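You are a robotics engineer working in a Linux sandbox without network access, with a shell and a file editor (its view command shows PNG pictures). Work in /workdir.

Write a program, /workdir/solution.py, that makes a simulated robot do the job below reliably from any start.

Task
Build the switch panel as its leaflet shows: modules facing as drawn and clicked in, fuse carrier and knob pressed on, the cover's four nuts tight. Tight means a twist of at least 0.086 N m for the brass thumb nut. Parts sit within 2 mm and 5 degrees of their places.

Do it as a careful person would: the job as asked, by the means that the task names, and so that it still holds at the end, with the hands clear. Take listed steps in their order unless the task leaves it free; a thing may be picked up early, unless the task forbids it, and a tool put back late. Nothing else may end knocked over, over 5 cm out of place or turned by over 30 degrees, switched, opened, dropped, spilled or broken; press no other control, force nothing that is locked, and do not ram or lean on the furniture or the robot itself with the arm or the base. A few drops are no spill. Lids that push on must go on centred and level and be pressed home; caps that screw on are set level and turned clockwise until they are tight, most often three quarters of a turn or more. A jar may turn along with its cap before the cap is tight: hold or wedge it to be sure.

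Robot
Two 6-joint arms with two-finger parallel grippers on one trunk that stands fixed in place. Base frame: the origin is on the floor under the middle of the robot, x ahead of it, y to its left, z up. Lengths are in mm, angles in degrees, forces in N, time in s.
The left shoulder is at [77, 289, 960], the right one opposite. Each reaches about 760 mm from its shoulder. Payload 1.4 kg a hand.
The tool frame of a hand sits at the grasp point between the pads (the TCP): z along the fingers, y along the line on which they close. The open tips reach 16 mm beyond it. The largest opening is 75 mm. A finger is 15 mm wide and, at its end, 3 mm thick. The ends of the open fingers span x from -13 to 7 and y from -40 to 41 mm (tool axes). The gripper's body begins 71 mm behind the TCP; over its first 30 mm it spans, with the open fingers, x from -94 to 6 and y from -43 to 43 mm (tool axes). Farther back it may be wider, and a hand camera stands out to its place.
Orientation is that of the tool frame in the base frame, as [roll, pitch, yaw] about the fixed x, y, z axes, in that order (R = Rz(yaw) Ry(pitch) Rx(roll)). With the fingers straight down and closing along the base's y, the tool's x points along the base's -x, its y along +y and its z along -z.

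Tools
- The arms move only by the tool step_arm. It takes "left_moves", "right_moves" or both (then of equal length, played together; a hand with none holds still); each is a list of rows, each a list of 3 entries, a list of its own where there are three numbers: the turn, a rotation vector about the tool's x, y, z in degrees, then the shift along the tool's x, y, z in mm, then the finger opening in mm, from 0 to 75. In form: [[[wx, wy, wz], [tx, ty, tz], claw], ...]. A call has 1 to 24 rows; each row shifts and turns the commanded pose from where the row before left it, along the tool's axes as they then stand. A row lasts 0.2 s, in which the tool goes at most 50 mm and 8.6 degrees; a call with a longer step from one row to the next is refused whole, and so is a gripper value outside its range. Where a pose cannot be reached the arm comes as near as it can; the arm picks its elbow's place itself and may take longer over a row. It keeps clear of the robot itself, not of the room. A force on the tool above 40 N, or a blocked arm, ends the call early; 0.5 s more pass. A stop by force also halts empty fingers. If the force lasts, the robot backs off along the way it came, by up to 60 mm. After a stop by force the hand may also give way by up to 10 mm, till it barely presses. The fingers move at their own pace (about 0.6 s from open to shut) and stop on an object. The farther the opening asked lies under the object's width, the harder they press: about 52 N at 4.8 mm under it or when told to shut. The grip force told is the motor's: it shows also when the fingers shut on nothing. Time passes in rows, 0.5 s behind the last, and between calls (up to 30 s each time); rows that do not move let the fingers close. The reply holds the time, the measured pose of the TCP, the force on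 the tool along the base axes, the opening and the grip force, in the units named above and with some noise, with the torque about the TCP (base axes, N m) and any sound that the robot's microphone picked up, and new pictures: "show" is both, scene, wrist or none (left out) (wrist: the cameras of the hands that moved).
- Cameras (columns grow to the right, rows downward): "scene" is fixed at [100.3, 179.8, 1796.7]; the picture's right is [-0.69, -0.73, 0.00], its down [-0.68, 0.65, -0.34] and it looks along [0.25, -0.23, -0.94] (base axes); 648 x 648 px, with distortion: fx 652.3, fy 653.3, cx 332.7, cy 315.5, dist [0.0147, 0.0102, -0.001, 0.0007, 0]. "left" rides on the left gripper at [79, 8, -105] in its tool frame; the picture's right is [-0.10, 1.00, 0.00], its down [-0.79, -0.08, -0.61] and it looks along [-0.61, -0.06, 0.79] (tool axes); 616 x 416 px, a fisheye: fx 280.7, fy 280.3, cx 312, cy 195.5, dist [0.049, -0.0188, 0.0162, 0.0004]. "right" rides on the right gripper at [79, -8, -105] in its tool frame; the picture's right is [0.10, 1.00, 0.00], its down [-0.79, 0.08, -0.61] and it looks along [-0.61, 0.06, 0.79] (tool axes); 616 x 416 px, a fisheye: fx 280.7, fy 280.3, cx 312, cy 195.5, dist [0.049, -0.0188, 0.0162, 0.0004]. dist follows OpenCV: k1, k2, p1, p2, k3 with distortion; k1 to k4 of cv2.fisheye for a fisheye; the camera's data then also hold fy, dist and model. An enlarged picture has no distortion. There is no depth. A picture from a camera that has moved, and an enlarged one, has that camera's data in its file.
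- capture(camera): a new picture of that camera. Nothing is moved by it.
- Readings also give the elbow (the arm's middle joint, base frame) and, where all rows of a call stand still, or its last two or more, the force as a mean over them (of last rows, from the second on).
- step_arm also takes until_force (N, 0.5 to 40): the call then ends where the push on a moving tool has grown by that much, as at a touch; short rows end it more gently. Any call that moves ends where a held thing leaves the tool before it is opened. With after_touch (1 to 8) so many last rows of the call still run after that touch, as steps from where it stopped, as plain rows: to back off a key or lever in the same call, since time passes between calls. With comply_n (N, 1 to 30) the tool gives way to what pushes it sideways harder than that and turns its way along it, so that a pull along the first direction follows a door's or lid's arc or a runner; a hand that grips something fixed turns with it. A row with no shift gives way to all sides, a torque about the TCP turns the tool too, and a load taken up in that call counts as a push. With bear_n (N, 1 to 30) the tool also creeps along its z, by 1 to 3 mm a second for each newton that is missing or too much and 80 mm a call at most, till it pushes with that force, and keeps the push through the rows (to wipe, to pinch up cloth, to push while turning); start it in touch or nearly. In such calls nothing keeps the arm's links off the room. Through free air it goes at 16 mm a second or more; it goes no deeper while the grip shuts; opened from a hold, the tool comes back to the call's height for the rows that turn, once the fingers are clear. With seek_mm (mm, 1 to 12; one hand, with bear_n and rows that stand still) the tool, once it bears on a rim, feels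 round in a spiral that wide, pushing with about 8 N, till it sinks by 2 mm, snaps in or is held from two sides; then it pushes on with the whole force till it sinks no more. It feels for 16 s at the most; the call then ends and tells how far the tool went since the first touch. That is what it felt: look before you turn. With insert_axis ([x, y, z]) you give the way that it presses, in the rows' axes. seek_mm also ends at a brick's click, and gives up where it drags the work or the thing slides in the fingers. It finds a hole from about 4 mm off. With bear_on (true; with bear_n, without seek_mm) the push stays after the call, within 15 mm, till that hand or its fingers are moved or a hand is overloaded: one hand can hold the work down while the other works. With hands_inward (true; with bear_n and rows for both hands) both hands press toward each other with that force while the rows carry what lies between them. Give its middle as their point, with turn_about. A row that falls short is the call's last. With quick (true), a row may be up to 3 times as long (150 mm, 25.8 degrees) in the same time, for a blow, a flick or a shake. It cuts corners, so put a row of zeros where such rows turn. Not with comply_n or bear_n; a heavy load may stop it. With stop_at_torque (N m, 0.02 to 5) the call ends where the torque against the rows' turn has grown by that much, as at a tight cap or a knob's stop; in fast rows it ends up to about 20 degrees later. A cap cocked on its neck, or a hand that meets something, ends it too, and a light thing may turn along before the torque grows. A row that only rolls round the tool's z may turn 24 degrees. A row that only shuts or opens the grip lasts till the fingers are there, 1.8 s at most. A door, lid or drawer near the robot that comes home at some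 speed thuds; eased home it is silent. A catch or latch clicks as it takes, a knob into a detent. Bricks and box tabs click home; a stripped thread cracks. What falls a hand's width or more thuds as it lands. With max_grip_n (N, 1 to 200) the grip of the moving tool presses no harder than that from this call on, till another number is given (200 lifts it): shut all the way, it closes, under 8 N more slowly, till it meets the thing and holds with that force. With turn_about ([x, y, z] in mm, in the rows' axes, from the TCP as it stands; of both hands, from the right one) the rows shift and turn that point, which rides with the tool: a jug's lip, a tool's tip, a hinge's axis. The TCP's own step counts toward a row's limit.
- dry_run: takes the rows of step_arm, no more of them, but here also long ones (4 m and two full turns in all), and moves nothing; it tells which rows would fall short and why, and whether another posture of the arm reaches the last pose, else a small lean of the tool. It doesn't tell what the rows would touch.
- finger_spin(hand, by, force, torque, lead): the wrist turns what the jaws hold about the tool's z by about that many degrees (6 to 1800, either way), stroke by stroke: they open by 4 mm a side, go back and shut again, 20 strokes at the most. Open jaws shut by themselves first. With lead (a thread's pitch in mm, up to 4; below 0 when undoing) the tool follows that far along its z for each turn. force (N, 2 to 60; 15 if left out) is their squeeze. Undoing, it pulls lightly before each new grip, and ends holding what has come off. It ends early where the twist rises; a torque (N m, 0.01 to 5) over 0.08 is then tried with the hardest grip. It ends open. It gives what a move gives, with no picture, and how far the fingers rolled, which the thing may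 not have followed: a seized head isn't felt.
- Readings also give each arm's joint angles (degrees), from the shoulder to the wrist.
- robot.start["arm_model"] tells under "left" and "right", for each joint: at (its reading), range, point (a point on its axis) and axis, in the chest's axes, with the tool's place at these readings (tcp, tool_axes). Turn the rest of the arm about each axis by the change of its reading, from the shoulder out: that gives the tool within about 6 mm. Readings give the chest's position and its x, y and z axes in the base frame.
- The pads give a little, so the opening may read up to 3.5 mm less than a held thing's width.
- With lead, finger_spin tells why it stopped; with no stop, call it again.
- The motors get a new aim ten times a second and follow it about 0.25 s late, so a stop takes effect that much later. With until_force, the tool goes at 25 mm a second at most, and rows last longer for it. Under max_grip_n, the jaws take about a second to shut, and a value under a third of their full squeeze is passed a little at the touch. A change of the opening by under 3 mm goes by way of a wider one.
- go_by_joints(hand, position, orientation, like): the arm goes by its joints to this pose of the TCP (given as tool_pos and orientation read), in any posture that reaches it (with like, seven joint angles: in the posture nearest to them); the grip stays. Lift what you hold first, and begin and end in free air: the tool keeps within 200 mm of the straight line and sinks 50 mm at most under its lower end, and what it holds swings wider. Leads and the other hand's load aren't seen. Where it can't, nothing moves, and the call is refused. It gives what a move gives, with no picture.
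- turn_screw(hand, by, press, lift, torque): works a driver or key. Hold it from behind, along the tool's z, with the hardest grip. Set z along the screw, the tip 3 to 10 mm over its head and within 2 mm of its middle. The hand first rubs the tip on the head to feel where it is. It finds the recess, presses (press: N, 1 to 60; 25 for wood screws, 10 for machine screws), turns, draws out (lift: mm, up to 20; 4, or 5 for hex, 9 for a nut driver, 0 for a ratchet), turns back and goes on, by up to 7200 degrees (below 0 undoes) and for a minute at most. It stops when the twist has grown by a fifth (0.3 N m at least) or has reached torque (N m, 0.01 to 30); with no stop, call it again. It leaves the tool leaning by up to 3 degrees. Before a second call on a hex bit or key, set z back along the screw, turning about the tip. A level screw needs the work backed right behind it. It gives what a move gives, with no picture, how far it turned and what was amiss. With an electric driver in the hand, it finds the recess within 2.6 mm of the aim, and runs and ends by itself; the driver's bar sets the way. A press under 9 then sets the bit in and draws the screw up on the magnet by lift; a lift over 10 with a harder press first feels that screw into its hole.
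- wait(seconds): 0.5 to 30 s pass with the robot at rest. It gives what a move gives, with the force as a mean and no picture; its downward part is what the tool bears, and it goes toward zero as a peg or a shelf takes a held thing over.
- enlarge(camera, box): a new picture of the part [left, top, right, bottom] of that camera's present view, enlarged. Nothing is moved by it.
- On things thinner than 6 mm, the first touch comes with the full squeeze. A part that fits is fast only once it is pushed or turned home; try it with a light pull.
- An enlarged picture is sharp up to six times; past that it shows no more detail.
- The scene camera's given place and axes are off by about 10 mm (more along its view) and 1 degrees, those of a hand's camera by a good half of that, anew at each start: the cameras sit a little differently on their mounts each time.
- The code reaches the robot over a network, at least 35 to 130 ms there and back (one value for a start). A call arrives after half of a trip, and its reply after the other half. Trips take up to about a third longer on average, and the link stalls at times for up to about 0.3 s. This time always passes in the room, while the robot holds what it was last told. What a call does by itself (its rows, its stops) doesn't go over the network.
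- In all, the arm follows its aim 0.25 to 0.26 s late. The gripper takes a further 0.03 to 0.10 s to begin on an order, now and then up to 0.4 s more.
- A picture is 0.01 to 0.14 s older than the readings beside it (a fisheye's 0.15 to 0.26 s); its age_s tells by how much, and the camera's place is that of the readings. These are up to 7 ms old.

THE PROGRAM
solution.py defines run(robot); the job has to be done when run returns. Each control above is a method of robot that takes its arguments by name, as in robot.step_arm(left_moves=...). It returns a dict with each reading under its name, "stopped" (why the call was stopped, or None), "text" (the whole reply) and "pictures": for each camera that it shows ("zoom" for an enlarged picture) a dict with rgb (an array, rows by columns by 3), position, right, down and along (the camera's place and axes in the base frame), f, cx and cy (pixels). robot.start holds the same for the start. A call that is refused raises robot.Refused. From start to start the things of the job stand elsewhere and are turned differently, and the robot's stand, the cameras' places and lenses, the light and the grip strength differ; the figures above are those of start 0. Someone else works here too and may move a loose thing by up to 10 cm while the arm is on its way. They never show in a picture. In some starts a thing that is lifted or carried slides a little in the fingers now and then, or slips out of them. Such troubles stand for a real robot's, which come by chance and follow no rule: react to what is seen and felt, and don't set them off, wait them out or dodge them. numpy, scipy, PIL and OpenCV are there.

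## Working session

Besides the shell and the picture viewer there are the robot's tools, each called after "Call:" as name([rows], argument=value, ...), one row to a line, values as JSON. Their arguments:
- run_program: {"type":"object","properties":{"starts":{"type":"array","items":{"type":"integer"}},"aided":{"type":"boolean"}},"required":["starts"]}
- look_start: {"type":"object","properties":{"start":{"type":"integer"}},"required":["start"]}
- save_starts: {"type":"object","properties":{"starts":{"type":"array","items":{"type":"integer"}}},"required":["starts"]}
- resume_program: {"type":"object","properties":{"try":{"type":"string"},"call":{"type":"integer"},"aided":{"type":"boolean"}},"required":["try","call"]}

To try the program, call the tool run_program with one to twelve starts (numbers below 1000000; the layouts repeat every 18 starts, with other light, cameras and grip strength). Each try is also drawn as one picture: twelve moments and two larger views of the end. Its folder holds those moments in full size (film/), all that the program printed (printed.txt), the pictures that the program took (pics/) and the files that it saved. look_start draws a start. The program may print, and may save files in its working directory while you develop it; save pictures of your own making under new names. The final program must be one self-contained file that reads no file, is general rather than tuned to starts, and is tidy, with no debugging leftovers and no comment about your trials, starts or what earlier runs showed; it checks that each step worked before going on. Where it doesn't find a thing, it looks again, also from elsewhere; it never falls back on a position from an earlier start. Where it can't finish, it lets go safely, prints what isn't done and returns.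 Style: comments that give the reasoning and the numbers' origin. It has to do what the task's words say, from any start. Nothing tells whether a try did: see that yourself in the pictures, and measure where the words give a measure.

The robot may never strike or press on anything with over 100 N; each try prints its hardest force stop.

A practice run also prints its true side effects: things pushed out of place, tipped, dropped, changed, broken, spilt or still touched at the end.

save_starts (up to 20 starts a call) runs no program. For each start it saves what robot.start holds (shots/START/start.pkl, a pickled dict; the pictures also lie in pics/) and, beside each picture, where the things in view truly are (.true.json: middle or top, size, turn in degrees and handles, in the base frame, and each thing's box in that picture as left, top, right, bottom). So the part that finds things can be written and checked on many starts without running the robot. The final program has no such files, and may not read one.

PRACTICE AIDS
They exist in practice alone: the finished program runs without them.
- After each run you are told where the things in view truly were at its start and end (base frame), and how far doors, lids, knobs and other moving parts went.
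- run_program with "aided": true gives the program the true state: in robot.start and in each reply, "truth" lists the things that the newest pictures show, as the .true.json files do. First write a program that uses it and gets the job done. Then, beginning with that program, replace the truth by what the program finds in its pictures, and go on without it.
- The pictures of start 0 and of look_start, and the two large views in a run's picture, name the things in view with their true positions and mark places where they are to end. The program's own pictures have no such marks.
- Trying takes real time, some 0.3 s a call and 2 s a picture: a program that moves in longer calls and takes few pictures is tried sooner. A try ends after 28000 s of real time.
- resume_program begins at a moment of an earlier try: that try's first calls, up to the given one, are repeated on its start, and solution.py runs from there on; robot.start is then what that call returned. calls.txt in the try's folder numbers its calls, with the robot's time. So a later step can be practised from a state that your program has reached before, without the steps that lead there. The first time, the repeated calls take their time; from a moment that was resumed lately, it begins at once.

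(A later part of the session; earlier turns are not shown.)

```bash
cd /workdir/dev; cat src/f_find.py src/g_plan.py
```

```text
# ----------------------------------------------------------------------------------------------
# Finding things whose place is not known
# ----------------------------------------------------------------------------------------------

def ramp(value, low, high):
    return np.clip((value - low) / (high - low), 0, 1)


def colours(rgb, grey):
    """How much each pixel looks like each kind of surface (0 to 1).

    Against the gripper's grey, log(red / blue) is about -0.37 on the table, under -0.9 on the fuse
    carrier, 0 on white, grey and black, and over 0.5 on brown, red, yellow and brass.
    """
    red, green, blue = np.moveaxis(np.log((rgb + 4.0) / grey), -1, 0)
    warm, reddish = red - blue, red - green
    table = ramp(warm, -0.12, -0.24) * ramp(warm, -0.85, -0.65) * ramp(blue - green, 0.0, 0.06)
    yellow = ramp(green - blue, 0.2, 0.4) * ramp(reddish - 0.6 * warm, 0.0, -0.1) * ramp(warm, 0.2, 0.4)
    return {"table": table, "solid": 1 - table, "neutral": ramp(np.abs(warm), 0.25, 0.13), "blue": ramp(warm, -0.65, -0.85),
            "yellow": yellow, "brown": ramp(reddish, 0.12, 0.25) * (1 - yellow), "warm": ramp(warm, 0.2, 0.4)}


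class Plan:
    """A view redrawn as from straight above, true for things at height z."""

    LOW, HIGH = np.array([130.0, -650]), np.array([870.0, 650])  # all that the arms can reach

    def __init__(self, view, z, step, without=()):
        self.step = step
        x, y = np.meshgrid(*(np.arange(a, b, step) for a, b in zip(self.LOW, self.HIGH)), indexing="ij")
        X = apply(inv(view.camera), np.stack([x, y, np.full_like(x, z)], -1))
        uv = view.picture.project(X)
        covered = cv2.dilate(silhouette(view, [(view.body, view.hand.T)] + [(thing.model, thing.T) for thing in without]), np.ones((7, 7)))
        covered = cv2.remap(covered, uv.astype(np.float32), None, cv2.INTER_NEAREST)
        self.known = ((X[..., 2] > 50) & view.picture.inside(uv) & (covered == 0)).astype(np.float32)
        self.maps = {name: (value * self.known).astype(np.float32)
                     for name, value in colours(view.picture.sample(uv), view.hand.grey).items()}

    def place(self, index):
        return self.LOW + self.step * np.asarray(index)

    def mean(self, name, kernel, doubt=0.15):
        """A map's mean under a kernel, over the pixels in view; a share doubt counts as unlike."""
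        kernel = kernel / kernel.sum()
        seen, total = (cv2.filter2D(m, -1, kernel, borderType=cv2.BORDER_CONSTANT) for m in (self.known, self.maps[name]))
        return np.maximum(total, 0) / (doubt + (1 - doubt) * np.maximum(seen, 0))


def silhouette(view, placed):
    """A mask of where these (model, pose) pairs show in the picture."""
    mask = np.zeros(view.picture.rgb.shape[:2], np.uint8)
    for model, T in placed:
        for corners in model.corners:
            X = apply(inv(view.camera) @ T, corners)
            if len(X) <= 8:  # the fisheye bends long edges
                X = (X[:, None, None] + np.linspace(0, 0.5, 4)[:, None] * (X - X[:, None])[:, :, None]).reshape(-1, 3)
            uv = view.picture.project(X[X[:, 2] > 5])
            if len(uv) > 2:
                cv2.fillConvexPoly(mask, cv2.convexHull(np.clip(uv, -4000, 4000).astype(np.int32)), 1)
    return mask


# The large things as seen from above: the height of their top and its colours, outermost first.
DRAWINGS = {
    "base": (DECK, [("neutral", rectangle(270, 165))] + [("warm", rectangle(178, 38, 0, y)) for y in (-ROW, ROW)]),
    "filled base": (DECK, [("neutral", rectangle(270, 165))] + [("solid", rectangle(178, 38, 0, y)) for y in (-ROW, ROW)]),
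    "cover": (COVER_REST + COVER_THICKNESS, [("solid", rectangle(277, 173)), ("brown", rectangle(277, 173))]
              + [("table", rectangle(181, 47, 0, y)) for y in (-ROW, ROW)]),
    "panel": (DECK + COVER_THICKNESS, [("brown", rectangle(277, 173))] + [("neutral", rectangle(181, 47, 0, y)) for y in (-ROW, ROW)]),
}


def locate_large(view, kind):
    """The likeliest pose of the base or the cover by its colours (to half a turn), and its score."""
    height, drawing = DRAWINGS[kind]
    plan, best = Plan(view, TABLE + height, 5.0), (0.0, None)
    names = list(dict.fromkeys(name for name, _ in drawing))
    for yaw in range(0, 180, 4):
        canvas = np.zeros((71, 71), np.uint8)
        for name, outline in drawing:
            corners = (outline @ turn("z", yaw)[:2, :2].T / plan.step + 35)[:, ::-1]
            cv2.fillConvexPoly(canvas, np.round(corners * 16).astype(np.int32), names.index(name) + 1, shift=4)
        score = np.prod([plan.mean(name, (canvas == k + 1).astype(np.float32), 0.3)
                         for k, name in enumerate(names) if (canvas == k + 1).any()], axis=0)
        if score.max() > best[0]:
            index = np.unravel_index(score.argmax(), score.shape)
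            best = score.max(), flat(*plan.place(index), TABLE + (COVER_REST if kind == "cover" else 0), yaw)
    return best


def find_large(view, thing):
    """Find the base or the cover by its colours, then by its edges; tells whether that worked."""
    score, rough = locate_large(view, thing.looks)
    if score < 0.2:
        return False
    if thing.known:  # it is the arm that is in doubt
        fit = view.fit(thing, rough @ flat(0, 0, 0, 180 * round((yaw_of(thing.T) - yaw_of(rough)) / 180)))
        return fit.share > 0.7 and view.scene.absorb(view.hand, thing, fit)
    fits = []
    for flip in range(0, SYMMETRY[thing.kind], 180):  # the slots tell which way round the base lies
        view.scene.put(thing, rough @ flat(0, 0, 0, flip), None, (30, 0.2, 0.1, 6))
        fits.append((view.fit(thing, thing.T), thing.local))
    fits.sort(key=lambda entry: -entry[0].share)
    fit, thing.local = fits[0]
    log("large", thing.kind, round(score, 2), [(round(f.share, 2), f.count) for f, _ in fits])  #DEV
    thing.known = (fit.share > max([0.7] + [other.share + 0.04 for other, _ in fits[1:]]) and fit.count > 120
                   and view.scene.absorb(view.hand, thing, fit))
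    return thing.known


def blobs(view, room):
    """The middles of the patches on the table that are of a part's size and no known thing."""
    plan = Plan(view, TABLE + 15, 2.0, view.scene.known)
    solid = cv2.morphologyEx((plan.maps["solid"] > 0.5).astype(np.uint8), cv2.MORPH_CLOSE, np.ones((3, 3)))
    depth = cv2.GaussianBlur(cv2.distanceTransform(solid, cv2.DIST_L2, 5), (0, 0), 1.0) * plan.step
    ring = np.zeros((41, 41), np.float32)
    cv2.circle(ring, (20, 20), 18, 1, 4)
    peaks = (depth == cv2.dilate(depth, np.ones((13, 13)))) & (depth > 5) & (depth < 34) & (plan.mean("table", ring, 0.05) > 0.25)
    found = []
    for index in sorted(np.argwhere(peaks), key=lambda index: -depth[tuple(index)]):
        point = np.r_[plan.place(index), TABLE + 15]
        if room.holds(point) and all(np.linalg.norm(point - other) > 22 for other in found):
            found.append(point)
    return found


def identify(view, point, kinds):
    """Which of these kinds of part stands near a point: (score, kind, fit), the best first."""
    camera, screens, picture = view.camera, view.screens(near=point), view.picture
    table, light = colours(picture.smooth, view.hand.grey)["table"], picture.smooth.mean(2)
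    clear = 1 - silhouette(view, [(view.body, view.hand.T)] + [(thing.model, thing.T) for thing in view.scene.known])
    rim = int(2.5 * picture.f[0] / np.linalg.norm(point - camera[:3, 3])) | 1
    # The table's own colour at this place; dark or blue parts are told from it by brightness and hue.
    usual = np.median(picture.smooth[table >= min(0.9, table.max())], axis=0) + 4
    ratio = (picture.smooth + 4) / usual
    bare = table * ramp(ratio.mean(2), 0.5, 0.75) * ramp(ratio[..., 2] / ratio[..., 0], 1.3, 1.15)
    results = []
    for kind in kinds:
        model, ray = part_model(kind), point - camera[:3, 3]
        x, y, _ = point + ray * (TABLE + model.height / 2 - point[2]) / ray[2]
        # The outline is sought first; the marks then tell which of its equal turns is right.
        period = 90 if WIDTH.get(kind) == WIDE else min(180, SYMMETRY[kind])
        poses = [inv(camera) @ flat(x, y, TABLE, yaw) for yaw in range(0, max(period, 1), 10)]
        for _, T in scan(model, poses, picture, camera[:2, :3], 15, screens, 1):
            for yaw in range(0, SYMMETRY[kind], period) if period else (0,):
                fit = fit_edges(model, T @ flat(0, 0, 0, yaw), picture, (6, 6, 6, 2, 2, 8), screens, (3, 1.5, 0.8, 0.6))
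                inner = silhouette(view, [(model, camera @ fit.T)])
                outer = (cv2.dilate(inner, np.ones((3 * rim, 3 * rim))) - cv2.dilate(inner, np.ones((rim, rim)))) * clear
                filled = ((1 - bare) * inner * clear).sum() / (inner.sum() + 1)
                alone = ramp((table * outer).sum() / (outer.sum() + 1), 0.2, 0.6)
                white = ((light > 1.5 * usual.mean()) * inner).sum() / (inner.sum() + 1)
                tone = ramp(white, 0.35, 0.15) if kind == "usb" else ramp(white, 0.05, 0.2) if kind in WIDTH and kind not in GREY else 1
                results.append((fit.share * np.sqrt(fit.details) * filled * alone * tone, kind, fit))
                fit.why = np.array([fit.share, fit.details, filled, alone, white])  #DEV
    return sorted(results, key=lambda entry: -entry[0])
# ----------------------------------------------------------------------------------------------
# Planning: where a hand may go
# ----------------------------------------------------------------------------------------------

def box(low, high, T=np.eye(4)):
    """A box as the pose of its middle and its half sizes."""
    low, high = np.array(low, float), np.array(high, float)
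    return T @ shift(*(low + high) / 2), (high - low) / 2


def boxes_of(thing, T=None):
    return [box(corners.min(0), corners.max(0), thing.T if T is None else T) for corners in thing.model.corners]


def corners_of(thing, T=None):
    return apply(thing.T if T is None else T, np.concatenate(thing.model.corners))


class Room:
    """The furniture, measured from the table's front left corner, which is read off the pictures."""

    DEPTH = 445.0  # a wall stands behind the table and another at its left end
    PLINTH = (290.0, -680.0, -225.0)  # front, right and left end of the block that the leaflet leans on

    def __init__(self):
        self.table = self.seen = 0.0
        self.corner = np.array([200.0, 420.0])  # until it is seen: as near as can be
        self.right_end = -530.0  # the parts are sought up to here; other people's things stand beyond

    def learn(self, view):
        plan = Plan(view, TABLE, 5.0, view.scene.known)
        self.table, self.seen = np.maximum(self.table, plan.maps["table"]), np.maximum(self.seen, plan.known)
        x, y = np.meshgrid(np.arange(-40, self.DEPTH + 40, plan.step), np.arange(-1000, 40, plan.step), indexing="ij")
        drawing = np.where(self.on_table(x, y), 1, -1).astype(np.float32)
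        score = cv2.filter2D(2 * self.table - self.seen, -1, drawing, anchor=(200, 8), borderType=cv2.BORDER_CONSTANT)
        self.corner = plan.place(np.unravel_index(score.argmax(), score.shape))

    def on_table(self, x, y, margin=0.0):
        front, right, left = self.PLINTH
        return ((x >= margin) & (x < self.DEPTH - margin) & (y < -margin)
                & ~((x >= front - margin) & (y >= right - margin) & (y < left + margin)))

    def holds(self, point, margin=0.0):
        return self.on_table(*(point[:2] - self.corner), margin) and point[1] > self.right_end

    def boxes(self):
        far, corner, (front, right, left) = 2000, shift(*self.corner, TABLE), self.PLINTH
        board = corner @ pose(turn("y", 17), (front + 3, 0, 40))
        return [box((-far, -far, -far), (far, far, 0), corner),
                box((self.DEPTH - 3, -far, 0), (far, far, far), corner),
                box((self.DEPTH - 52, -far, 215), (far, far, far), corner),  # the window's frame
                box((-far, 5, 0), (far, far, far), corner),
                box((front, right + 2, 0), (far, left, 40), corner),
                box((0, right + 6, 0), (12, left, 330), board),  # the leaflet
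                box((0, right + 60, 0), (far, left, 330), board)]  # and what props it


@functools.cache
def hand_balls(opening):
    """Balls (x, y, z, radius) in the tool's axes that outline the hand; the larger include a margin."""
    heights, backs, thicknesses = np.array(FINGER_SLICES)[::-1].T
    balls = [(x, side * (opening / 2 + y * np.interp(z, heights, thicknesses)), z, 0.5 + (FINGER_TIP - z) / 25)
             for z in (FINGER_TIP, 10, 3, -5, -15, -28, -43, -58)
             for x in np.linspace(np.interp(z, heights, backs), FINGER_FRONT, 3) for y in (0, 1) for side in (-1, 1)]
    balls += [(x, y, z, 5) for x in np.linspace(-94, 6, 5) for y in (-43, -15, 15, 43) for z in (-71, -101)]  # the body
    return np.array(balls + [(85, -8, -113, 18), (85, 8, -113, 18), (45, 0, -118, 14), (-44, 0, -125, 50)])  # camera, its stalk, motor


class Planner:
    def __init__(self, scene, room):
        self.scene, self.room = scene, room
        self.mishaps = []  # tool poses at which an arm was held back

    def obstacles(self, hand, but=None, parked=True):
        things = [thing for thing in self.scene.known if thing is not but and thing.parent is not hand]
        boxes = self.room.boxes() + [one for thing in things for one in boxes_of(thing)]
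        # Other people's things stand beyond the last of the parts on the right.
        boxes.append(box((0, -2000, 0), (2000, min([-500] + [thing.T[1, 3] for thing in things]) - 60, TABLE + 110)))
        # The robot keeps some 20 mm from the plate that its arms stand on, and from their feet.
        boxes += [box((-200, -520, 790), (182, 520, 888))] + [box((-50, y - 70, 800), (140, y + 70, 1030)) for y in (-300, 300)]
        for other in self.scene.hands:
            if other is not hand:
                balls = self.balls(other, backward(other.sign, parking(other)) if parked else other.q, 75)
                boxes.append(box((balls[:, :3] - balls[:, 3:]).min(0), (balls[:, :3] + balls[:, 3:]).max(0)))
        return boxes

    def balls(self, hand, q, opening, load=None):
        """The balls of hand and wrist, and the corners of a load (tool axes), at these readings."""
        _, pitch, _, tool = hand.rough_links(q)
        on_tool = hand_balls(round(opening))
        if load is not None:
            on_tool = np.r_[on_tool, np.c_[load, np.ones(len(load))]]
        sets = []
        # The motor of the wrist's swing stands out ahead of the hand.
        for T, balls in ((tool, on_tool), (pitch, np.array([(0, 0, 0, 52), (-15, 0, -WRIST, 48), (48, 0, -WRIST, 40)]))):
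            middles = balls[:, :3] @ np.swapaxes(T[..., :3, :3], -1, -2) + T[..., None, :3, 3]
            sets.append(np.concatenate([middles, np.broadcast_to(balls[:, 3:], middles.shape[:-1] + (1,))], -1))
        return np.concatenate(sets, -2)

    def gaps(self, hand, q, opening, boxes, load=None):
        """The least distance between the hand and the boxes (up to 40 mm) for each row of readings."""
        balls = self.balls(hand, q, opening, load)
        rows, gaps = balls.reshape(-1, 4), np.full(balls[..., 0].size, 40.0)
        bottoms = rows[:, 2] - rows[:, 3]
        for T, half in boxes:
            near = np.flatnonzero(bottoms < T[2, 3] + np.abs(T[2, :3]) @ half + 40)
            x, y, z = np.abs(T[:3, :3].T @ (rows[near, :3] - T[:3, 3]).T) - half[:, None]
            gaps[near] = np.minimum(gaps[near], np.maximum(np.maximum(x, y), z) - rows[near, 3])
        return gaps.reshape(balls.shape[:-1]).min(-1)

    def costs(self, hand, stages, opening, boxes):
        """How awkward each row of tool poses is, over all its stages; infinite where it can't be done."""
        q = hand.rough_reading(np.array(stages))
        # Near full stretch a millimetre takes degrees of the elbow, so that keeps a larger reserve.
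        left = np.minimum(spare(q) - 4, np.nan_to_num(q[..., 2] - 28, nan=-1)).min(0)
        cost = np.full(left.shape, np.inf)
        if (left > 0).any():
            gap = self.gaps(hand, q[:, left > 0], opening, boxes).min(0)
            # As a last resort the margins in the balls and boxes are used up.
            tight = 1.5 * ramp(gap, 8, 0) ** 2 + np.where(gap > 0, 0, np.where(gap > -4, 8 - 2 * gap, np.inf))
            cost[left > 0] = tight + 2 * ramp(left[left > 0], 22, 0) ** 2
        for T in self.mishaps:
            apart = np.asarray(stages[0]) - T
            cost += 6 * np.exp(-(apart[..., :3, :3] ** 2).sum((-1, -2)) / 0.1 - (apart[..., :3, 3] ** 2).sum(-1) / 100 ** 2)
        return cost

    def route(self, hand, goal, opening):
        """Joint readings that lead to goal clear of everything, drawn up and back as far as need be."""
        held = self.scene.held(hand)
        load = None if held is None else np.r_[corners_of(held, held.local), apply(held.local, thinned(held.model.edges["point"], 90))]
        boxes, ends = self.obstacles(hand, parked=False), np.array([hand.q, goal])
        at_ends = self.gaps(hand, ends, opening, boxes, load)

        def slack(stops):
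            path = np.r_[ends[:1], stops, ends[1:]]
            if spare(stops).min() < 0:
                return -np.inf
            q = np.concatenate([np.linspace(a, b, 2 + int(np.abs(a - b).max() / 3)) for a, b in zip(path, path[1:])])
            # Fast moves stray by some 15 mm; less is asked only near an end that has less itself.
            asked = np.minimum(18, (at_ends - 2 + np.abs(q[:, None] - ends).max(2)).min(1))
            return -np.linalg.norm(np.minimum(self.gaps(hand, q, opening, boxes, load) - asked, 0), 4)

        tools, home = hand.rough_links(ends)[-1], backward(hand.sign, parking(hand))
        inward, best = unit([60, -300 * hand.sign, 0] - tools[:, :3, 3] * [1, 1, 0]), (-np.inf, np.array([home]))
        for rise, back in ((0, 0), (25, 0), (25, 30), (60, 15), (60, 70), (110, 40), (110, 120)):
            first, last = (hand.rough_reading(shift(*back * way + UP * rise) @ T) for way, T in zip(inward, tools))
            for share in (0, 1 / 3, 1):
                stops = np.array([first, (1 - share) * (first + last) / 2 + share * home, last])
                best = max(best, (slack(stops), stops), key=lambda entry: entry[0])
                if best[0] == 0:
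                    return np.r_[stops, ends[1:]]
        # A large load in a tight place: the best of those ways is bent at random till it is free.
        chance = np.random.default_rng(0)
        for _ in range(500):
            stops = best[1] + chance.normal(0, 5, best[1].shape) * (chance.random(best[1].shape) < 0.3)
            best = max(best, (slack(stops), stops), key=lambda entry: entry[0])
            if best[0] > -2:
                break
        if best[0] < -15:
            raise Trouble(f"the {hand.side} arm finds no free way")
        return np.r_[best[1], ends[1:]]

    def viewpoint(self, hand, point, distance=270.0, turned=0.0):
        """A tool pose from which the camera looks down at a point, which shows above the fingers."""
        azimuth = np.degrees(np.arctan2(point[1] + 300 * hand.sign, point[0] - 60))
        poses, liking = [], []
        for slant, swing, farther in itertools.product(range(5, 65, 10), range(-90, 91, 15), (0, 50, 110)):
            R = turn("z", azimuth + swing) @ turn("y", 15 - slant) @ DOWN
            eye = point - (distance + farther) * turn("z", azimuth + swing) @ turn("y", -slant) @ -UP
            poses.append(pose(R, eye - R @ hand.mount[:3, 3]))
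            liking.append(((slant - 15) / 25) ** 2 + ((swing - turned) / 45) ** 2 + farther / 60)
        grown = [(T, half + 20) for T, half in self.obstacles(hand)]
        cost = self.costs(hand, [poses], 75, grown) + liking
        return poses[cost.argmin()] if np.isfinite(cost.min()) else None


def parking(hand):
    return pose(DOWN, (250, -300 * hand.sign, 965))
```

```bash
cd /workdir/dev; cat src/g_take.py src/h_look.py
```

```text
# ----------------------------------------------------------------------------------------------
# Planning: how to take a thing so that it can be put where it belongs
# ----------------------------------------------------------------------------------------------

# For each kind: the height down to which the fingers reach, and its size there in x and y.
GRIPS = {**{kind: (BODY + 3.5, width, LENGTH) for kind, width in WIDTH.items()},
         "carrier": (13.0, 16.0, 32.0), "knob": (5.0, 23.8, 23.8), "nut": (4.0, 19.0, 19.0), "cover": (0.8, 0.0, COVER_BAR)}
LEANS = np.arange(-30, 56, 5)  # beyond these the gripper's body or the camera would come down to the table
LOOSE = 7.0  # the fingers open this much to let go


def tip_pose(R, x, y, z):
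    """The tool's pose with the fingertips' lowest corner at height z and their middle over (x, y)."""
    lowest = min((R @ [edge, 0, FINGER_TIP])[2] for edge in (FINGER_SLICES[0][1], FINGER_FRONT))
    return pose(R, np.r_[([x, y, 0] - R @ [0.3, 0, 13.0])[:2], z - lowest])


def standoff(T):
    """Where the tool waits before it comes down to the pose T."""
    return shift(z=25) @ T @ shift(z=-45)


@functools.cache
def grasps(kind, inset=0):
    """Tool poses in a thing's axes (heading by lean); for each heading the thing's size between the
    pads and across them. With an inset the fingers stay that far short of the thing's middle."""
    low, *sizes = GRIPS[kind]
    # The camera has to see the ends of the cover's windows; a nut needs room to roll along the pads.
    inset += {"cover": 25, "nut": 2}.get(kind, 0)
    headings = np.arange(0, 360, 180 if kind == "cover" else 90 if SYMMETRY[kind] else 15)
    poses = [[flat(0, 0, 0, heading) @ tip_pose(turn("y", -lean) @ DOWN, -inset, 0, low) for lean in LEANS]
             for heading in headings]
    return (np.array(poses), *np.array([sizes[::-1] if heading % 180 == 0 else sizes for heading in headings]).T)


def opening_for(width, skew=0, aside=0):
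    """Wide enough to pass a thing by 8 mm on either side."""
    return np.minimum(75, (width + 22 * np.sin(np.radians(abs(skew)))) / np.cos(np.radians(skew)) + 16 + 2 * abs(aside))


@dataclasses.dataclass
class Move:
    """A hand takes a thing and brings it to the target pose.

    The tool's pose in the thing's axes is reach while the fingers are open, and grasp once they have
    shut and so pushed the thing straight.
    """
    cost: float
    hand: Hand
    thing: Thing
    reach: np.ndarray
    opening: float
    grasp: np.ndarray
    width: float
    target: np.ndarray


class Mover(Planner):
    def grasp_costs(self, hand, thing, T, openings, depth=0.0, inset=0, aside=0):
        """The cost of each grasp on a thing at pose T, which is let go that depth short of it."""
        poses, boxes = T @ grasps(thing.kind, inset)[0] @ shift(y=aside), self.obstacles(hand, thing)
        cost = np.full(poses.shape[:2], np.inf)
        for opening in set(openings) - {0}:
            low = shift(z=depth) @ poses[openings == opening]
            cost[openings == opening] = self.costs(hand, [low, shift(z=30) @ low, standoff(low)], opening, boxes)
        return cost

    def pick_costs(self, hand, thing):
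        """The cost of each grasp where the thing lies, and the variant (skew, inset, aside) that it takes.

        Next to a wall or at the end of the reach, the fingers may come askew, short of the middle, or
        with the thing nearer to one of them.
        """
        _, widths, lengths = grasps(thing.kind)
        costs, variants = [], []
        for aside, skew, inset in itertools.product((0, -7, 7), (0, -15, 15, -30, 30), (0, 8)):
            if (costs and thing.kind not in (*WIDTH, "carrier")) or (aside and np.min(costs) < 5):
                break
            on_face = (inset + widths / 2 * np.tan(np.radians(abs(skew))) + 4.5 <= lengths / 2) | (not costs)
            openings = opening_for(widths, skew, aside) * on_face
            costs.append(self.grasp_costs(hand, thing, thing.T @ flat(0, 0, 0, skew), openings, 0, inset, aside)
                         + abs(skew) / 12 + inset / 8 + abs(aside) / 4 + (LEANS / 50) ** 2)
            variants.append((skew, inset, aside))
        return np.min(costs, 0), np.array(variants)[np.argmin(costs, 0)]

    def seat_costs(self, hand, thing, T, depth):
        """The cost of each grasp at the seat; the flatter the camera looks, the worse it judges."""
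        cost = self.grasp_costs(hand, thing, T, grasps(thing.kind)[1] + LOOSE, depth)
        if thing.kind == "nut":
            cost += self.strokes(hand, thing, T)[0]
        return cost + np.where(LEANS > 40, np.inf, (LEANS / (15 if thing.kind == "cover" else 24)) ** 2)

    def strokes(self, hand, nut, T):
        """For each grasp on a nut at pose T: the cost and the angle of the best clockwise stroke from it."""
        poses, widths, _ = grasps(nut.kind)
        single, step = self.costs(hand, [T @ poses], opening_for(widths[0]), self.obstacles(hand, nut)), 360 // len(poses)
        angles = np.arange(0, 151, step)
        worst = np.maximum.accumulate([np.roll(single, angle // step, 0) for angle in angles])
        cost = worst[2:] + 300 / angles[2:, None, None]
        return cost.min(0), angles[2:][cost.argmin(0)]

    def at_seat(self, thing):
        """The best hand and grasp for a thing that is in its seat, and for a nut the stroke's angle."""
        T, hands = self.scene.base.T @ thing.seat, self.scene.hands
        costs = np.array([self.seat_costs(hand, thing, T, 0 if thing.kind == "nut" else 16) for hand in hands])
        if not np.isfinite(costs.min()):
            raise Trouble(f"no hand can reach the {thing.kind} on the base")
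        side, *index = np.unravel_index(costs.argmin(), costs.shape)
        stroke = self.strokes(hands[side], thing, T)[1][tuple(index)] if thing.kind == "nut" else None
        return hands[side], grasps(thing.kind)[0][tuple(index)], stroke

    def best_move(self, hand, thing, picks, put, T, turns=None):
        """The cheapest grasp for picking up and for putting down at T, or at T after one of the turns."""
        (pick, variants), step = picks, 360 // len(put)
        options = [(turned, pick + np.roll(put, -turned // step, 0)) for turned in turns or range(0, 360, SYMMETRY[thing.kind] or step)]
        turned, cost = min(options, key=lambda option: option[1].min())
        index = np.unravel_index(cost.argmin(), cost.shape)
        skew, inset, aside = variants[index]
        poses, widths, _ = grasps(thing.kind, inset)
        grasp, width = poses[index], widths[index[0]]
        return Move(cost.min(), hand, thing, flat(0, 0, 0, skew) @ grasp @ shift(y=aside), opening_for(width, skew, aside),
                    grasp, width, T @ flat(0, 0, 0, turned))

    def free_spots(self, thing, count=12):
        """Places on the table, spread apart, with room for a part and the fingers."""
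        grid = np.stack(np.meshgrid(np.arange(200, 620, 15), np.arange(-470, 420, 15), [TABLE]), -1).reshape(-1, 3)
        room = np.where(self.room.on_table(*(grid[:, :2] - self.room.corner).T, 40), 70.0, 0)
        for other in self.scene.known:
            for T, half in boxes_of(other) * (other is not thing):
                room = np.minimum(room, np.linalg.norm(np.maximum(np.abs(apply(inv(T), grid)) - half, 0)[:, :2], axis=1))
        reach = [np.linalg.norm(grid[:, :2] - [60, -300 * hand.sign], axis=1) for hand in self.scene.hands]
        liking, spots = room - 0.1 * np.max(reach, 0) - 0.5 * np.maximum(np.min(reach, 0) - 470, 0), []
        liking[room < 45] = -np.inf
        while len(spots) < count and np.isfinite(liking.max()):
            spots.append(grid[liking.argmax()])
            liking[np.linalg.norm(grid - spots[-1], axis=1) < 55] = -np.inf
        return spots

    def plan(self, things, T, depth):
        """The next move that brings one of these like things to the pose T, and whether it ends there.

        If no grasp suits both ends, the thing is first set down on the table, turned or nearer to the
        other hand, so that one does.
        """
        hands, kind = self.scene.hands, things[0].kind
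        seats = {hand: self.seat_costs(hand, things[0], T, depth) for hand in hands}
        picks = {(hand, thing): self.pick_costs(hand, thing) for hand in hands for thing in things}
        best = min((self.best_move(hand, thing, pick, seats[hand], T) for (hand, thing), pick in picks.items()),
                   key=lambda move: move.cost)
        cost, direct, relay = best.cost, best, 2.5  # a move more costs about as much as a lean of 35 degrees
        if kind == "cover" or cost < relay + 1:
            return best, True
        thing = min(things, key=lambda thing: min(picks[hand, thing][0].min() for hand in hands))
        widths = grasps(kind)[1]
        for spot, yaw in itertools.product(self.free_spots(thing), (0, 30, 60) if SYMMETRY[kind] else (0,)):
            there = flat(*spot, yaw)
            costs = {hand: self.grasp_costs(hand, thing, there, opening_for(widths)) + (LEANS / 50) ** 2 for hand in hands}
            for turned in range(0, 360, 360 // len(widths)):
                onward = min(self.best_move(hand, thing, (np.roll(costs[hand], -turned * len(widths) // 360, 0), 0 * picks[hand, thing][1]),
                                            seats[hand], T).cost for hand in hands)
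                for hand in hands:
                    move = self.best_move(hand, thing, picks[hand, thing], costs[hand], there, [turned])
                    # With no way on from there, a place with more room may still be a step forward.
                    total = move.cost + relay + min(onward, 30 + np.linalg.norm(spot - T[:3, 3]) / 50)
                    if total < cost:
                        cost, best = total, move
        if not np.isfinite(cost):
            raise Trouble(f"no hand can take the {kind}")
        return best, best is direct
# ----------------------------------------------------------------------------------------------
# Moving about and looking
# ----------------------------------------------------------------------------------------------

class Lookout:
    """Moves the hands through free air and keeps the scene up to date from their pictures."""

    def __init__(self, robot):
        self.robot, self.scene, self.room = robot, Scene(robot), Room()
        self.planner = Mover(self.scene, self.room)
        self.base, self.cover = self.scene.base, self.scene.cover
        self.right, self.left = self.scene.hands
        self.parked, self.busy = set(), None  # hands that are out of the way; the thing that is worked on

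    def travel(self, hand, T, pace=1.0):
        """Bring a hand to pose T; the other one makes room."""
        for other in self.scene.hands:
            if other is not hand:
                self.park(other)
        self.go(hand, hand.reading(T), pace)

    def go(self, hand, q, pace=1.0):
        self.parked.discard(hand)
        if not hand.in_step:
            hand.fall_in_step()
        hand.follow(self.planner.route(hand, q, hand.claw), pace)
        hand.fall_in_step()

    def park(self, hand):
        if hand not in self.parked:
            self.go(hand, backward(hand.sign, parking(hand)))
            self.parked.add(hand)

    def look(self, hand, points=None, margin=15.0):
        """A picture at rest: the whole view, or an enlarged one of these points and a margin (mm)."""
        hand.note(self.robot.wait(seconds=0.5))
        if points is None:
            return View(self.scene, hand, self.robot.capture(camera=hand.side)["pictures"][hand.side])
        X = apply(inv(hand.T @ hand.eye), np.reshape(points, (-1, 3)))
        uv, size = hand.lens.project(X), np.array(hand.lens.rgb.shape[1::-1])
        # Beyond six times, enlarging brings out nothing more.
        side = np.clip(np.ptp(uv, axis=0).max() + 2 * margin * hand.lens.f[0] / np.linalg.norm(X, axis=1).min(), size[0] / 6, 400)
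        corner = np.clip((uv.min(0) + uv.max(0) - side) / 2, 0, size - side)
        reply = self.robot.enlarge(camera=hand.side, box=np.r_[corner, corner + side].round().astype(int).tolist())
        return View(self.scene, hand, reply["pictures"]["zoom"])

    def look_at(self, hand, point, **how):
        """A whole view with the point in it, or None if the hand has no such view."""
        T = self.planner.viewpoint(hand, np.r_[point[:2], TABLE + 20], **how)
        if T is None:
            return None
        self.travel(hand, T)
        return self.look(hand)

    def nearer(self, point):
        """The hands, the one whose shoulder is nearer to the point first."""
        return sorted(self.scene.hands, key=lambda hand: hand.sign * point[1])

    def check_fingers(self, hand):
        """See where the fingers lie in the picture: that tells how the camera sits on the hand."""
        tips = [(x, y * (hand.width / 2 + 10), z) for x, z in ((5, FINGER_TIP), (-30, -12), (5, -20)) for y in (-1, 1)]
        return self.look(hand, apply(hand.T, tips), 12).track(None, 0.7)

    def bearings(self, view):
        """Put the arm's model right from all that shows in a whole view; notes which parts are gone."""
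        if self.base.known and view.shows(self.base) > 0.25 and not view.track(self.base, 0.6):
            self.scene.loosen(self.base, (20, 0, 0, 5))  # it stands loose on the table
            if not view.track(self.base, 0.7):
                find_large(view, self.base)
        table = colours(view.picture.smooth, view.hand.grey)["table"]
        things = [thing for thing in self.scene.known if thing is not self.base and thing.parent is None]
        for thing in sorted(things, key=lambda thing: np.linalg.norm((thing.T - view.camera)[:3, 3]))[:7]:
            if view.shows(thing) > 0.7 and not view.track(thing, 0.7):
                mask = silhouette(view, [(thing.model, thing.T)])
                if (table * mask).sum() > 0.7 * mask.sum():
                    log("gone", thing.kind, thing.T[:2, 3])  #DEV
                    self.scene.lose(thing)

    def calibrate(self):
        """Find the base, and learn each arm's errors by looking at it from several sides."""
        for hand in (self.left, self.right):
            self.park(hand)
            hand.set_claw(75)
        for hand in self.scene.hands:
            if not any(self.check_fingers(hand) for _ in range(2)):
                log("fingers not found")  #DEV
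        for hand in self.scene.hands:
            seen, guess = 0, np.array([400.0, 30.0])  # the base stands between the arms
            for turned in (0, 70, -40, 30, 0, -70):
                view = self.look_at(hand, self.base.T[:2, 3] if self.base.known else guess, turned=turned * hand.sign)
                if view is not None:
                    seen += find_large(view, self.base)
                    self.room.learn(view)
                    guess = self.room.corner + [165, -450]  # in front of the leaflet
                    log("calib", hand.side, turned, seen, self.room.corner, twist(self.base.T))  #DEV
                if seen == 3:
                    break
        if not self.base.known:
            raise Trouble("the base was not found")

    def take_stock(self, view, near, within):
        """Identify the strange patches that a whole view shows clearly; gives those that it doesn't."""
        unclear = []
        for point in sorted(blobs(view, self.room), key=lambda point: np.linalg.norm(point[:2] - near[:2])):
            missing = [thing for thing in self.scene.things if not thing.known and thing.kind not in DRAWINGS]
            if not missing or any(np.linalg.norm((thing.T[:3, 3] - point)[:2]) < 22 for thing in self.scene.known):
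                continue
            if np.linalg.norm(point[:2] - near[:2]) > within or not view.clear_at(point):
                unclear.append(point)
                continue
            close = self.look(view.hand, point, 50)
            results = identify(close, point, dict.fromkeys(thing.kind for thing in missing))
            log("ident", point[:2], [(k, round(float(s), 2)) for s, k, _ in results[:2]], results[0][2].why if results else "")  #DEV
            if not results or results[0][0] < max([0.5] + [score + 0.1 for score, _, _ in results[1:2]]):
                unclear.append(point)
                continue
            _, kind, fit = results[0]
            thing, T = next(thing for thing in missing if thing.kind == kind), close.camera @ fit.T
            self.scene.put(thing, flat(*T[:2, 3], TABLE, yaw_of(T)), None, (12, 0.1, 0.1, 10))
            thing.known = self.scene.absorb(view.hand, thing, fit)
        return unclear

    def search(self, wanted, first=()):
        """Look at the given places and then all over the table till the wanted things are known."""
        sweep = [self.room.corner + offset for offset in
                 ((200, -130), (170, -290), (60, -470), (110, -650), (110, -830), (320, -830), (320, -700), (330, -130))]
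        for turned, self.room.right_end in ((0, -530), (50, -600), (-50, -650)):
            places, visited = [np.array(place[:2]) for place in list(first) + sweep], []
            while places and not all(thing.known for thing in wanted):
                place = places.pop(0)
                hand = self.nearer(place)[0]
                view = self.look_at(hand, place, turned=turned)
                if view is None:
                    continue
                visited.append(place)
                self.bearings(view)
                if not self.cover.known:
                    find_large(view, self.cover)
                self.room.learn(view)
                for point in self.take_stock(view, place, 190):
                    if self.room.holds(point, 15) and all(np.linalg.norm(point[:2] - other) > 45 for other in places + visited):
                        places.append(point[:2])
        missing = [thing.kind for thing in wanted if not thing.known]
        if missing:
            raise Trouble("not found: " + ", ".join(missing))
```

```bash
cd /workdir/dev; cat src/i_handle.py src/j_job.py
```

```text
# ----------------------------------------------------------------------------------------------
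# Picking things up, setting them down, and fitting them
# ----------------------------------------------------------------------------------------------

@dataclasses.dataclass
class Fitting:
    """How a kind of thing goes into its seat. Heights are those of its foot over the seat."""
    hover: float  # it is aimed from here, clear of all that stands round the seat
    depth: float  # the hand is sent down to here
    entered: float  # below this it is in
    within: float  # how near the aim has to be: about half of what the lead-in forgives
    rim: float = 0.0  # where a small part comes to stand if it misses
    force: float = 0.0  # a part that is a tight fit is pushed in with this
    top: float = FLANGE  # the height (over its foot) of the face that is pressed
    spread: tuple = (4, 4)  # the fingers' opening for that, along and across it, to spare marks and holes


MODULE = Fitting(37, 8, BODY - 3.5, 0.9)
FITTINGS = {"fuse base": dataclasses.replace(MODULE, spread=(34, 12)),
            "lamp": dataclasses.replace(MODULE, top=33),
            "rocker": dataclasses.replace(MODULE, top=33.2),
            "dimmer": dataclasses.replace(MODULE, spread=(24, 24)),
            "usb": dataclasses.replace(MODULE, spread=(24, 24)),
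            "socket": dataclasses.replace(MODULE, spread=(30, 30)),
            # The fingertips come to rest on the modules, with the studs 2.5 mm into the cover's holes.
            "cover": Fitting(17, 6, 10.4, 1.0, top=COVER_THICKNESS),
            "nut": Fitting(11, 2, 8, 0.6, rim=STUD_HEIGHT - COVER_THICKNESS),
            "knob": Fitting(13.5, 0, 6, 0.7, rim=10, force=8, top=15.2),
            "carrier": Fitting(13, 0, 5.5, 0.7, rim=9.5, force=12, top=22)}
# Where else to aim (mm ahead and aside) if a part does not go in; its lead-in forgives about 1.4 mm.
TRIES = [(0, 0), (1.5, 0), (-1.5, 0), (0, 1.5), (0, -1.5), (2.5, 1), (-2.5, -1), (2.5, -1), (-2.5, 1)]


class Handler(Lookout):
    def sight(self, hand, things, points, margin=20.0):
        """Put these things right from one close picture of the points."""
        if self.base in things and things[-1].kind == "nut":
            margin = 45  # at the cover's corners it takes the nearest modules to tell where the base is
        view = self.look(hand, None if np.ptp(points, axis=0).max() > 200 else points, margin)
        for thing in things:
            if not view.track(thing):
                self.scene.loosen(thing, (4, 4, 6, 6) if thing.parent else (4, 0, 0, 3))
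                if not view.track(thing, 0.65):
                    raise Trouble(f"the {thing.kind} is not where it should be")

    def align(self, hand, goal, things, points, within, lever=0.0):
        """Lower the tool to the pose goal() till a picture shows that it stands there.

        Gives how much higher it stands than it should.
        """
        for attempt in range(6):
            hand.lower(goal(), within, lever)
            self.sight(hand, things, points())
            miss, swing = hand.T[:3, 3] - goal()[:3, 3], np.radians(yaw_of(hand.T @ inv(goal())))
            log("align", miss, rotvec(hand.T[:3, :3] @ goal()[:3, :3].T), "short", hand.short)  #DEV
            if np.linalg.norm([*miss[:2], lever * swing]) < within * (1 + attempt / 4) and abs(miss[2]) < 3:
                return miss[2] - hand.short[2]
        raise Trouble(f"the {hand.side} hand does not come to rest where it should")

    def reach(self, hand, things, tool, opening):
        """Bring the open fingers round the last of the things; tool is their pose in its axes."""
        thing = things[-1]
        drop = thing.model.height + 4 - GRIPS[thing.kind][0]
        hand.set_claw(opening)
        self.travel(hand, standoff(thing.T @ tool))
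        self.scene.loosen(things[0], (1.5, 0, 0, 1.5))
        self.sight(hand, things, corners_of(thing), 35)
        high = self.align(hand, lambda: shift(z=drop) @ thing.T @ tool, things, lambda: corners_of(thing), 2.5)
        hand.slide((0, 0, -drop - high))

    def shut(self, hand, thing, width, grip=FULL_GRIP):
        hand.set_claw(0, grip)
        if abs(hand.width + 1 - width) > 3:  # the pads give by about a millimetre
            raise Trouble(f"the fingers did not close on the {thing.kind}")

    def pick(self, move):
        hand, thing = move.hand, move.thing
        self.reach(hand, [thing], move.reach, move.opening)
        if not np.allclose(move.reach, move.grasp):  # a quick grip can flick a thing that stands askew away
            hand.set_claw(0, 7)
            hand.play([hand.aim] * 6)
            log("gentle", hand.width, hand.squeeze)  #DEV
        self.shut(hand, thing, move.width)
        log("shut", hand.width, hand.squeeze, hand.short)  #DEV
        thing.origin = thing.T if thing.parent is None else thing.origin
        self.scene.put(thing, thing.T @ move.reach @ inv(move.grasp), hand, (1.5, 1, 2, 3))
        hand.slide((0, 0, 30))
        self.sight(hand, [thing], corners_of(thing))
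        log("held", twist(move.grasp @ thing.local))  #DEV

    def let_go(self, hand, parent, spread):
        thing = self.scene.held(hand)
        hand.set_claw(hand.width + 1 + (LOOSE / 2 if thing is self.cover else LOOSE))  # the rockers' keys are near
        self.scene.put(thing, thing.T, parent, spread)
        hand.slide((0, 0, 24))

    def set_down(self, hand, T):
        """Stand the held thing on the table at the pose T."""
        thing = self.scene.held(hand)
        self.travel(hand, standoff(T @ inv(thing.local)))
        self.scene.loosen(thing, (0.3, 0.3, 0.5, 0.5))
        self.bearings(self.look(hand))
        self.sight(hand, [thing], corners_of(thing))
        hand.lower(shift(z=12) @ T @ inv(thing.local), 3)
        hand.slide((0, 0, -15))  # the arm is so soft that 3 mm too far make only 2 N
        self.let_go(hand, None, (0, 0, 0, 0))
        self.scene.put(thing, flat(*T[:3, 3], yaw_of(T)), None, (4, 0.1, 0.1, 4))
        self.sight(hand, [thing], corners_of(thing))

    def bring(self, hand, seat, fitting):
        """Hold a thing over its seat on the base; gives its height over the seat."""
        thing = self.scene.held(hand)

        def goal():
            return shift(z=fitting.hover) @ self.base.T @ seat @ inv(thing.local)

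        def points():
            self.scene.loosen(thing, (0.2, 0.2, 0.3, 0.3))
            return np.r_[corners_of(thing), corners_of(thing, self.base.T @ seat)]

        lever = 0.8 * thing.model.radius if SYMMETRY[thing.kind] else 0
        return fitting.hover + self.align(hand, goal, [self.base, thing], points, fitting.within, lever)

    def offset(self, hand, thing, seat):
        """Where a picture shows a thing to be, in the axes of its seat."""
        self.scene.loosen(thing, (0.4, 1, 1, 1))
        self.scene.loosen(self.base, (0.5, 0, 0, 0.2))
        self.sight(hand, [self.base, thing], corners_of(thing), 25)
        log("offset", twist(inv(self.base.T @ seat) @ thing.T), "short", hand.short, hand.force, *truth_off(self, thing, seat))  #DEV
        return inv(self.base.T @ seat) @ thing.T

    def set_in(self, hand, seat):
        """Lower the held thing into its seat and let it go there."""
        thing = self.scene.held(hand)
        fitting, aim = FITTINGS[thing.kind], seat
        self.travel(hand, shift(z=fitting.hover + 20) @ self.base.T @ seat @ inv(thing.local))
        self.scene.loosen(thing, (0.5, 0.5, 1, 1))
        view = self.look(hand)
        self.bearings(view)
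        view.track(thing)
        # A picture tells a small part's distance only to a few millimetres. Once the part stands on
        # the rim its height is known, and that settles it. A nut sinks so little that only the joints
        # can tell, and only by comparison, so it is first stood on its stud's top on purpose.
        nut, highest = thing.kind == "nut", -np.inf
        for ahead, aside in [(0, 4.5)] * nut + [(0, 0)] + TRIES[:9 if nut else 4]:
            axes = unit((inv(self.base.T @ aim) @ hand.T)[:2, :2].T)
            hand.slide((0, 0, fitting.depth - self.bring(hand, aim @ shift(*[ahead, aside] @ axes), fitting)))
            if fitting.force:
                hand.push(-fitting.force * UP)
                hand.push(0 * UP)
            place, height = self.offset(hand, thing, aim)[:3, 3], (forward(hand.sign, hand.q) @ [0, 0, 10, 1])[2]
            highest = max(highest, height)
            log("  sunk", round(highest - height, 1))  #DEV
            if place[2] < fitting.entered and (not nut or height < highest - 1.6):
                thing.seat = seat
                return
            if fitting.rim:
                ray = place - apply(inv(self.base.T @ aim), (hand.T @ hand.eye)[:3, 3])
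                aim = aim @ shift(*ray / ray[2] * np.clip(place[2] - fitting.rim, -3, 3))
            hand.slide((0, 0, fitting.hover - fitting.depth))
        raise Trouble(f"the {thing.kind} does not go in")

    def seated(self, hand, thing):
        """Where a thing that is in its seat stands. The seat holds it sideways, so only its height is sought."""
        self.scene.put(thing, self.base.T @ thing.seat, self.base, (0.3, 4, 1.5, 1))
        return self.offset(hand, thing, thing.seat)

    def press(self, hand, thing):
        """Press a thing home with the fingertips; the cover needs that only if it hangs."""
        fitting, R = FITTINGS[thing.kind], hand.T[:3, :3]
        across = abs((R.T @ thing.T[:3, 0])[1]) > 0.7
        off = self.seated(hand, thing) if thing is self.cover else self.offset(hand, thing, thing.seat)
        # A catch takes at about 15 N, and the last millimetre is too little to be seen for certain.
        # So a thing counts as home only after a press that found it nearly there.
        firm = thing is self.cover
        for attempt, force in enumerate((18, 18, 20, 24, 24, 0)):
            tops = corners_of(thing, off)[:, 2] - corners_of(thing, np.eye(4))[:, 2]
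            if firm and off[2, 3] < 1.5 and tops.max() < 2.5:
                return
            if not force:
                break
            firm = firm or off[2, 3] < 4.5
            # A thing that stands cocked is pressed on its high side.
            cocked = attempt > 0 and np.ptp(tops) > 2
            spot = corners_of(thing, np.eye(4))[tops.argmax(), :2] * [0.3, 0.65] * cocked
            if thing is self.cover:
                spot = np.sign(off[2, :2] + 1e-9) * [118, 40]
            hand.set_claw(4 if cocked else fitting.spread[int(across)])
            high = self.align(hand, lambda: tip_pose(R, *apply(thing.T, (*spot, fitting.top + 7))), [self.base, thing], lambda: corners_of(thing), 2.5)
            hand.slide((0, 0, -7 - high - (inv(self.base.T @ thing.seat) @ thing.T)[2, 3]))
            hand.push(-force * UP)
            hand.push(0 * UP)
            hand.slide((0, 0, 22))
            off = self.seated(hand, thing)
        raise Trouble(f"the {thing.kind} does not go home")
# ----------------------------------------------------------------------------------------------
# The job
# ----------------------------------------------------------------------------------------------

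# A nut that is set on its stud stands 5 mm over the cover, and comes down 0.8 mm with each turn (M5).
THREAD, LEAD = 5.0, 0.8
# Under this grip a nut follows the fingers while it runs free, and slips at about 0.2 N m.
SPIN_GRIP = 30
# The task asks for 0.086 N m. The joints' friction shows in the reading with up to 0.1 N m.
TIGHT = 0.3

STEPS = ([(kind, shift(x, y, DECK - BODY)) for kind, x, y in LEAFLET] + [("cover", shift(z=DECK))]
         + [("nut", shift(x, y, DECK + COVER_THICKNESS)) for x, y in STUDS]
         + [("knob", shift(3 * PITCH, ROW, DECK + 10)), ("carrier", shift(-3.5 * PITCH, ROW, DECK + 0.5))])


class Job(Handler):
    def survey(self):
        if not self.base.known:
            self.calibrate()
        with contextlib.suppress(Trouble):  # what is still missing is looked for again when its turn comes
            self.search(self.scene.things)

    def fetch(self, kind, seat):
        """Get a thing of this kind into a hand that can bring it to the seat; gives hand and seat."""
        depth = {"cover": 16, "nut": 0}.get(kind, 13.5 if kind in WIDTH else 0)
        for _ in range(4):
            things = [thing for thing in self.scene.things if thing.kind == kind]
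            if not any(thing.known for thing in things):
                self.search(things[:1], [thing.T[:2, 3] for thing in things if thing.T[2, 3]])
            move, direct = self.planner.plan([thing for thing in things if thing.known], self.base.T @ seat, depth)
            log("PLAN", kind, move.hand.side, round(move.cost, 1), "lean", round(tilt_of(move.grasp @ pose(DOWN))), "odd", twist(inv(move.grasp) @ move.reach).round(), move.thing.T[:2, 3], "" if direct else move.target[:2, 3])  #DEV
            seat_turned, self.busy = inv(self.base.T) @ move.target, move.thing
            self.pick(move)
            if direct:
                return move.hand, seat_turned
            self.set_down(move.hand, move.target)
        raise Trouble(f"no hand can bring the {kind} to its place")

    def fit(self, kind, seat):
        """Put a thing of this kind in its seat and make it fast there; goes on from an earlier attempt."""
        thing = next((thing for thing in self.scene.known if thing.kind == kind and thing.parent is self.base), None)
        if thing is None:
            hand, seat = self.fetch(kind, seat)
            thing = self.scene.held(hand)
            self.set_in(hand, seat)
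            if kind == "nut":  # a first turn lets the thread take, so that the nut stays when it is let go
                self.stroke(hand, self.base.T @ seat @ shift(z=THREAD - 1), inv(self.base.T @ seat @ shift(z=THREAD)) @ hand.T, 0, 30)
            self.let_go(hand, self.base, (0.5, 5, 2, 1))
        elif kind != "nut":
            hand, grasp, _ = self.planner.at_seat(thing)
            self.travel(hand, standoff(self.base.T @ thing.seat @ grasp))
            self.bearings(self.look(hand))
        if kind == "nut":
            self.screw_down(thing)
        else:
            self.press(hand, thing)
        if thing is self.cover:  # it has a millimetre of play on the studs
            thing.seat = flat(*thing.local[:2, 3], DECK, yaw_of(thing.local))
            thing.model.edges["rim_step"][:] = ANY  # its edges now show against all sorts of things
        self.scene.fix(thing, thing.seat)
        self.base.looks = "filled base" if self.cover in self.scene.things else "panel"

    def stroke(self, hand, T, grasp, start, end, pace=1.0, **options):
        """Turn the tool clockwise about a nut at pose T, from one angle to another."""
        angles = np.linspace(start, end, 2 + int(abs(end - start) / (7.5 * pace)))
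        hand.follow([hand.reading(T @ flat(0, 0, 0, -angle) @ grasp) for angle in angles], pace, **options)

    def screw_down(self, nut):
        """Turn a nut stroke by stroke till it is down and tight, with a look before each new grip."""
        def place():
            return self.base.T @ nut.seat @ shift(z=max(0.0, THREAD - LEAD * nut.turned / 360))

        def angle_now():
            return stroke / 2 - wrap(yaw_of(inv(place()) @ hand.T @ inv(grasp)) + stroke / 2)

        hand, grasp, stroke = self.planner.at_seat(nut)
        log("SCREW", hand.side, "lean", round(tilt_of(grasp @ pose(DOWN))), stroke)  #DEV
        width = GRIPS["nut"][1]
        self.scene.put(nut, place(), self.base, (0.15, 0.7, 0.1, 0.1))
        self.reach(hand, [self.base, nut], grasp, opening_for(width))
        while nut.turned < 1.6 * 360 * THREAD / LEAD:
            hand.follow([hand.reading(place() @ grasp)])
            self.shut(hand, nut, width, SPIN_GRIP)
            first, tight = angle_now(), False
            if nut.turned + stroke < 0.85 * 360 * THREAD / LEAD:
                self.stroke(hand, place(), grasp, 0, stroke)
            else:
                tight = self.tighten(hand, place(), grasp, stroke)
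            last, moment = angle_now(), hand.moment
            nut.turned += last - first
            hand.set_claw(opening_for(width))
            if tight:
                return hand.slide((0, 0, 24))
            self.stroke(hand, place(), grasp, last, 0, 2.0)
            hand.fall_in_step()
            self.scene.put(nut, place(), self.base, (0.15, 0.7, 0.1, 0.1))
            self.scene.loosen(self.base, (0.5, 0, 0, 0.2))
            self.sight(hand, [self.base, nut], corners_of(nut))
            log("stroke", round(nut.turned), round(last - first), "m", moment, "h", (inv(nut.seat) @ nut.local)[:3, 3], "miss", apply(inv(place() @ grasp), hand.T[:3, 3]), *truth_off(self, nut, nut.seat))  #DEV
        raise Trouble("the nut does not get tight")

    def tighten(self, hand, T, grasp, stroke):
        """A stroke in short steps, feeling the twist after each; tells whether the nut got tight."""
        angle, step, grip = 0, 12, SPIN_GRIP
        while angle < stroke:
            self.stroke(hand, T, grasp, angle, min(stroke, angle + step), max_grip_n=grip)
            angle += step
            log("  twist", angle, hand.moment, hand.width)  #DEV
            if hand.moment[2] > TIGHT and grip == FULL_GRIP:
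                return True
            if hand.moment[2] > TIGHT / 2.3:
                step, grip = 3, FULL_GRIP
        return False

    def put_back(self, hand):
        """Stand the held thing where it came from, or at the free spot that suits the grasp best."""
        thing = self.scene.held(hand)
        spots = [] if thing is self.cover else self.planner.free_spots(thing)
        places = np.array([thing.origin] + [flat(*spot, yaw) for spot in spots for yaw in range(0, 360, 30)])
        tools = places @ inv(thing.local)
        cost = self.planner.costs(hand, [tools, standoff(tools)], hand.width + LOOSE, self.planner.obstacles(hand))
        self.set_down(hand, places[cost.argmin()])

    def recover(self):
        """After some trouble: hands free and clear, and a fresh look at the thing in question."""
        for hand in self.scene.hands:
            if hand in self.parked:
                continue
            self.planner.mishaps.append(hand.T)
            hand.forget_lag()
            thing = self.scene.held(hand)
            if thing is not None and hand.width < 0.6 * min(size for size in GRIPS[thing.kind][1:] if size):
                self.scene.lose(thing)
            elif thing is not None and thing.kind == "nut" and thing.seat is not None:
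                self.scene.put(thing, thing.T, self.base, (0.5, 2, 1, 1))
            if not hand.in_step:
                hand.fall_in_step()
            if self.scene.held(hand) is None and hand.claw == 0:
                hand.set_claw(hand.width + 1 + LOOSE)
            with contextlib.suppress(Trouble):
                hand.slide((0, 0, 35))
            if self.scene.held(hand) is not None:
                self.put_back(hand)
        thing = self.busy
        if thing is not None and thing.known:
            hand = self.nearer(thing.T[:3, 3])[0]
            hand.set_claw(75)
            view = self.look_at(hand, thing.T[:3, 3])
            if view is not None:
                self.bearings(view)
            if thing.parent is None and (view is None or not view.track(thing, 0.7)):
                self.scene.lose(thing)

    def attempt(self, step, *arguments):
        """Do a step, putting things right and trying again if it goes wrong; tells whether it is done."""
        self.planner.mishaps, self.busy = [], None
        for attempt in range(6):
            try:
                if attempt:
                    self.recover()
                step(*arguments)
                return True
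            except (Trouble, self.robot.Refused) as trouble:
                print(f"Trouble: {trouble}")
                log("TROUBLE", trouble, [frame.name for frame in traceback.extract_tb(trouble.__traceback__)][1:])  #DEV
                checkpoint(self)  #DEV
        return False

    def finish(self):
        """Put down what is held and take the hands away."""
        for _ in range(3):
            with contextlib.suppress(Trouble, self.robot.Refused):
                if any(self.scene.held(hand) for hand in self.scene.hands):
                    self.recover()
                for hand in self.scene.hands:
                    self.park(hand)
                return


def run(robot):
    job, left = Job(robot), list(STEPS)
    if job.attempt(job.survey):
        while left and job.attempt(job.fit, *left[0]):
            left.pop(0)
    job.finish()
    print("Not fitted: " + ", ".join(kind for kind, _ in left) if left else "The panel is built.")
```

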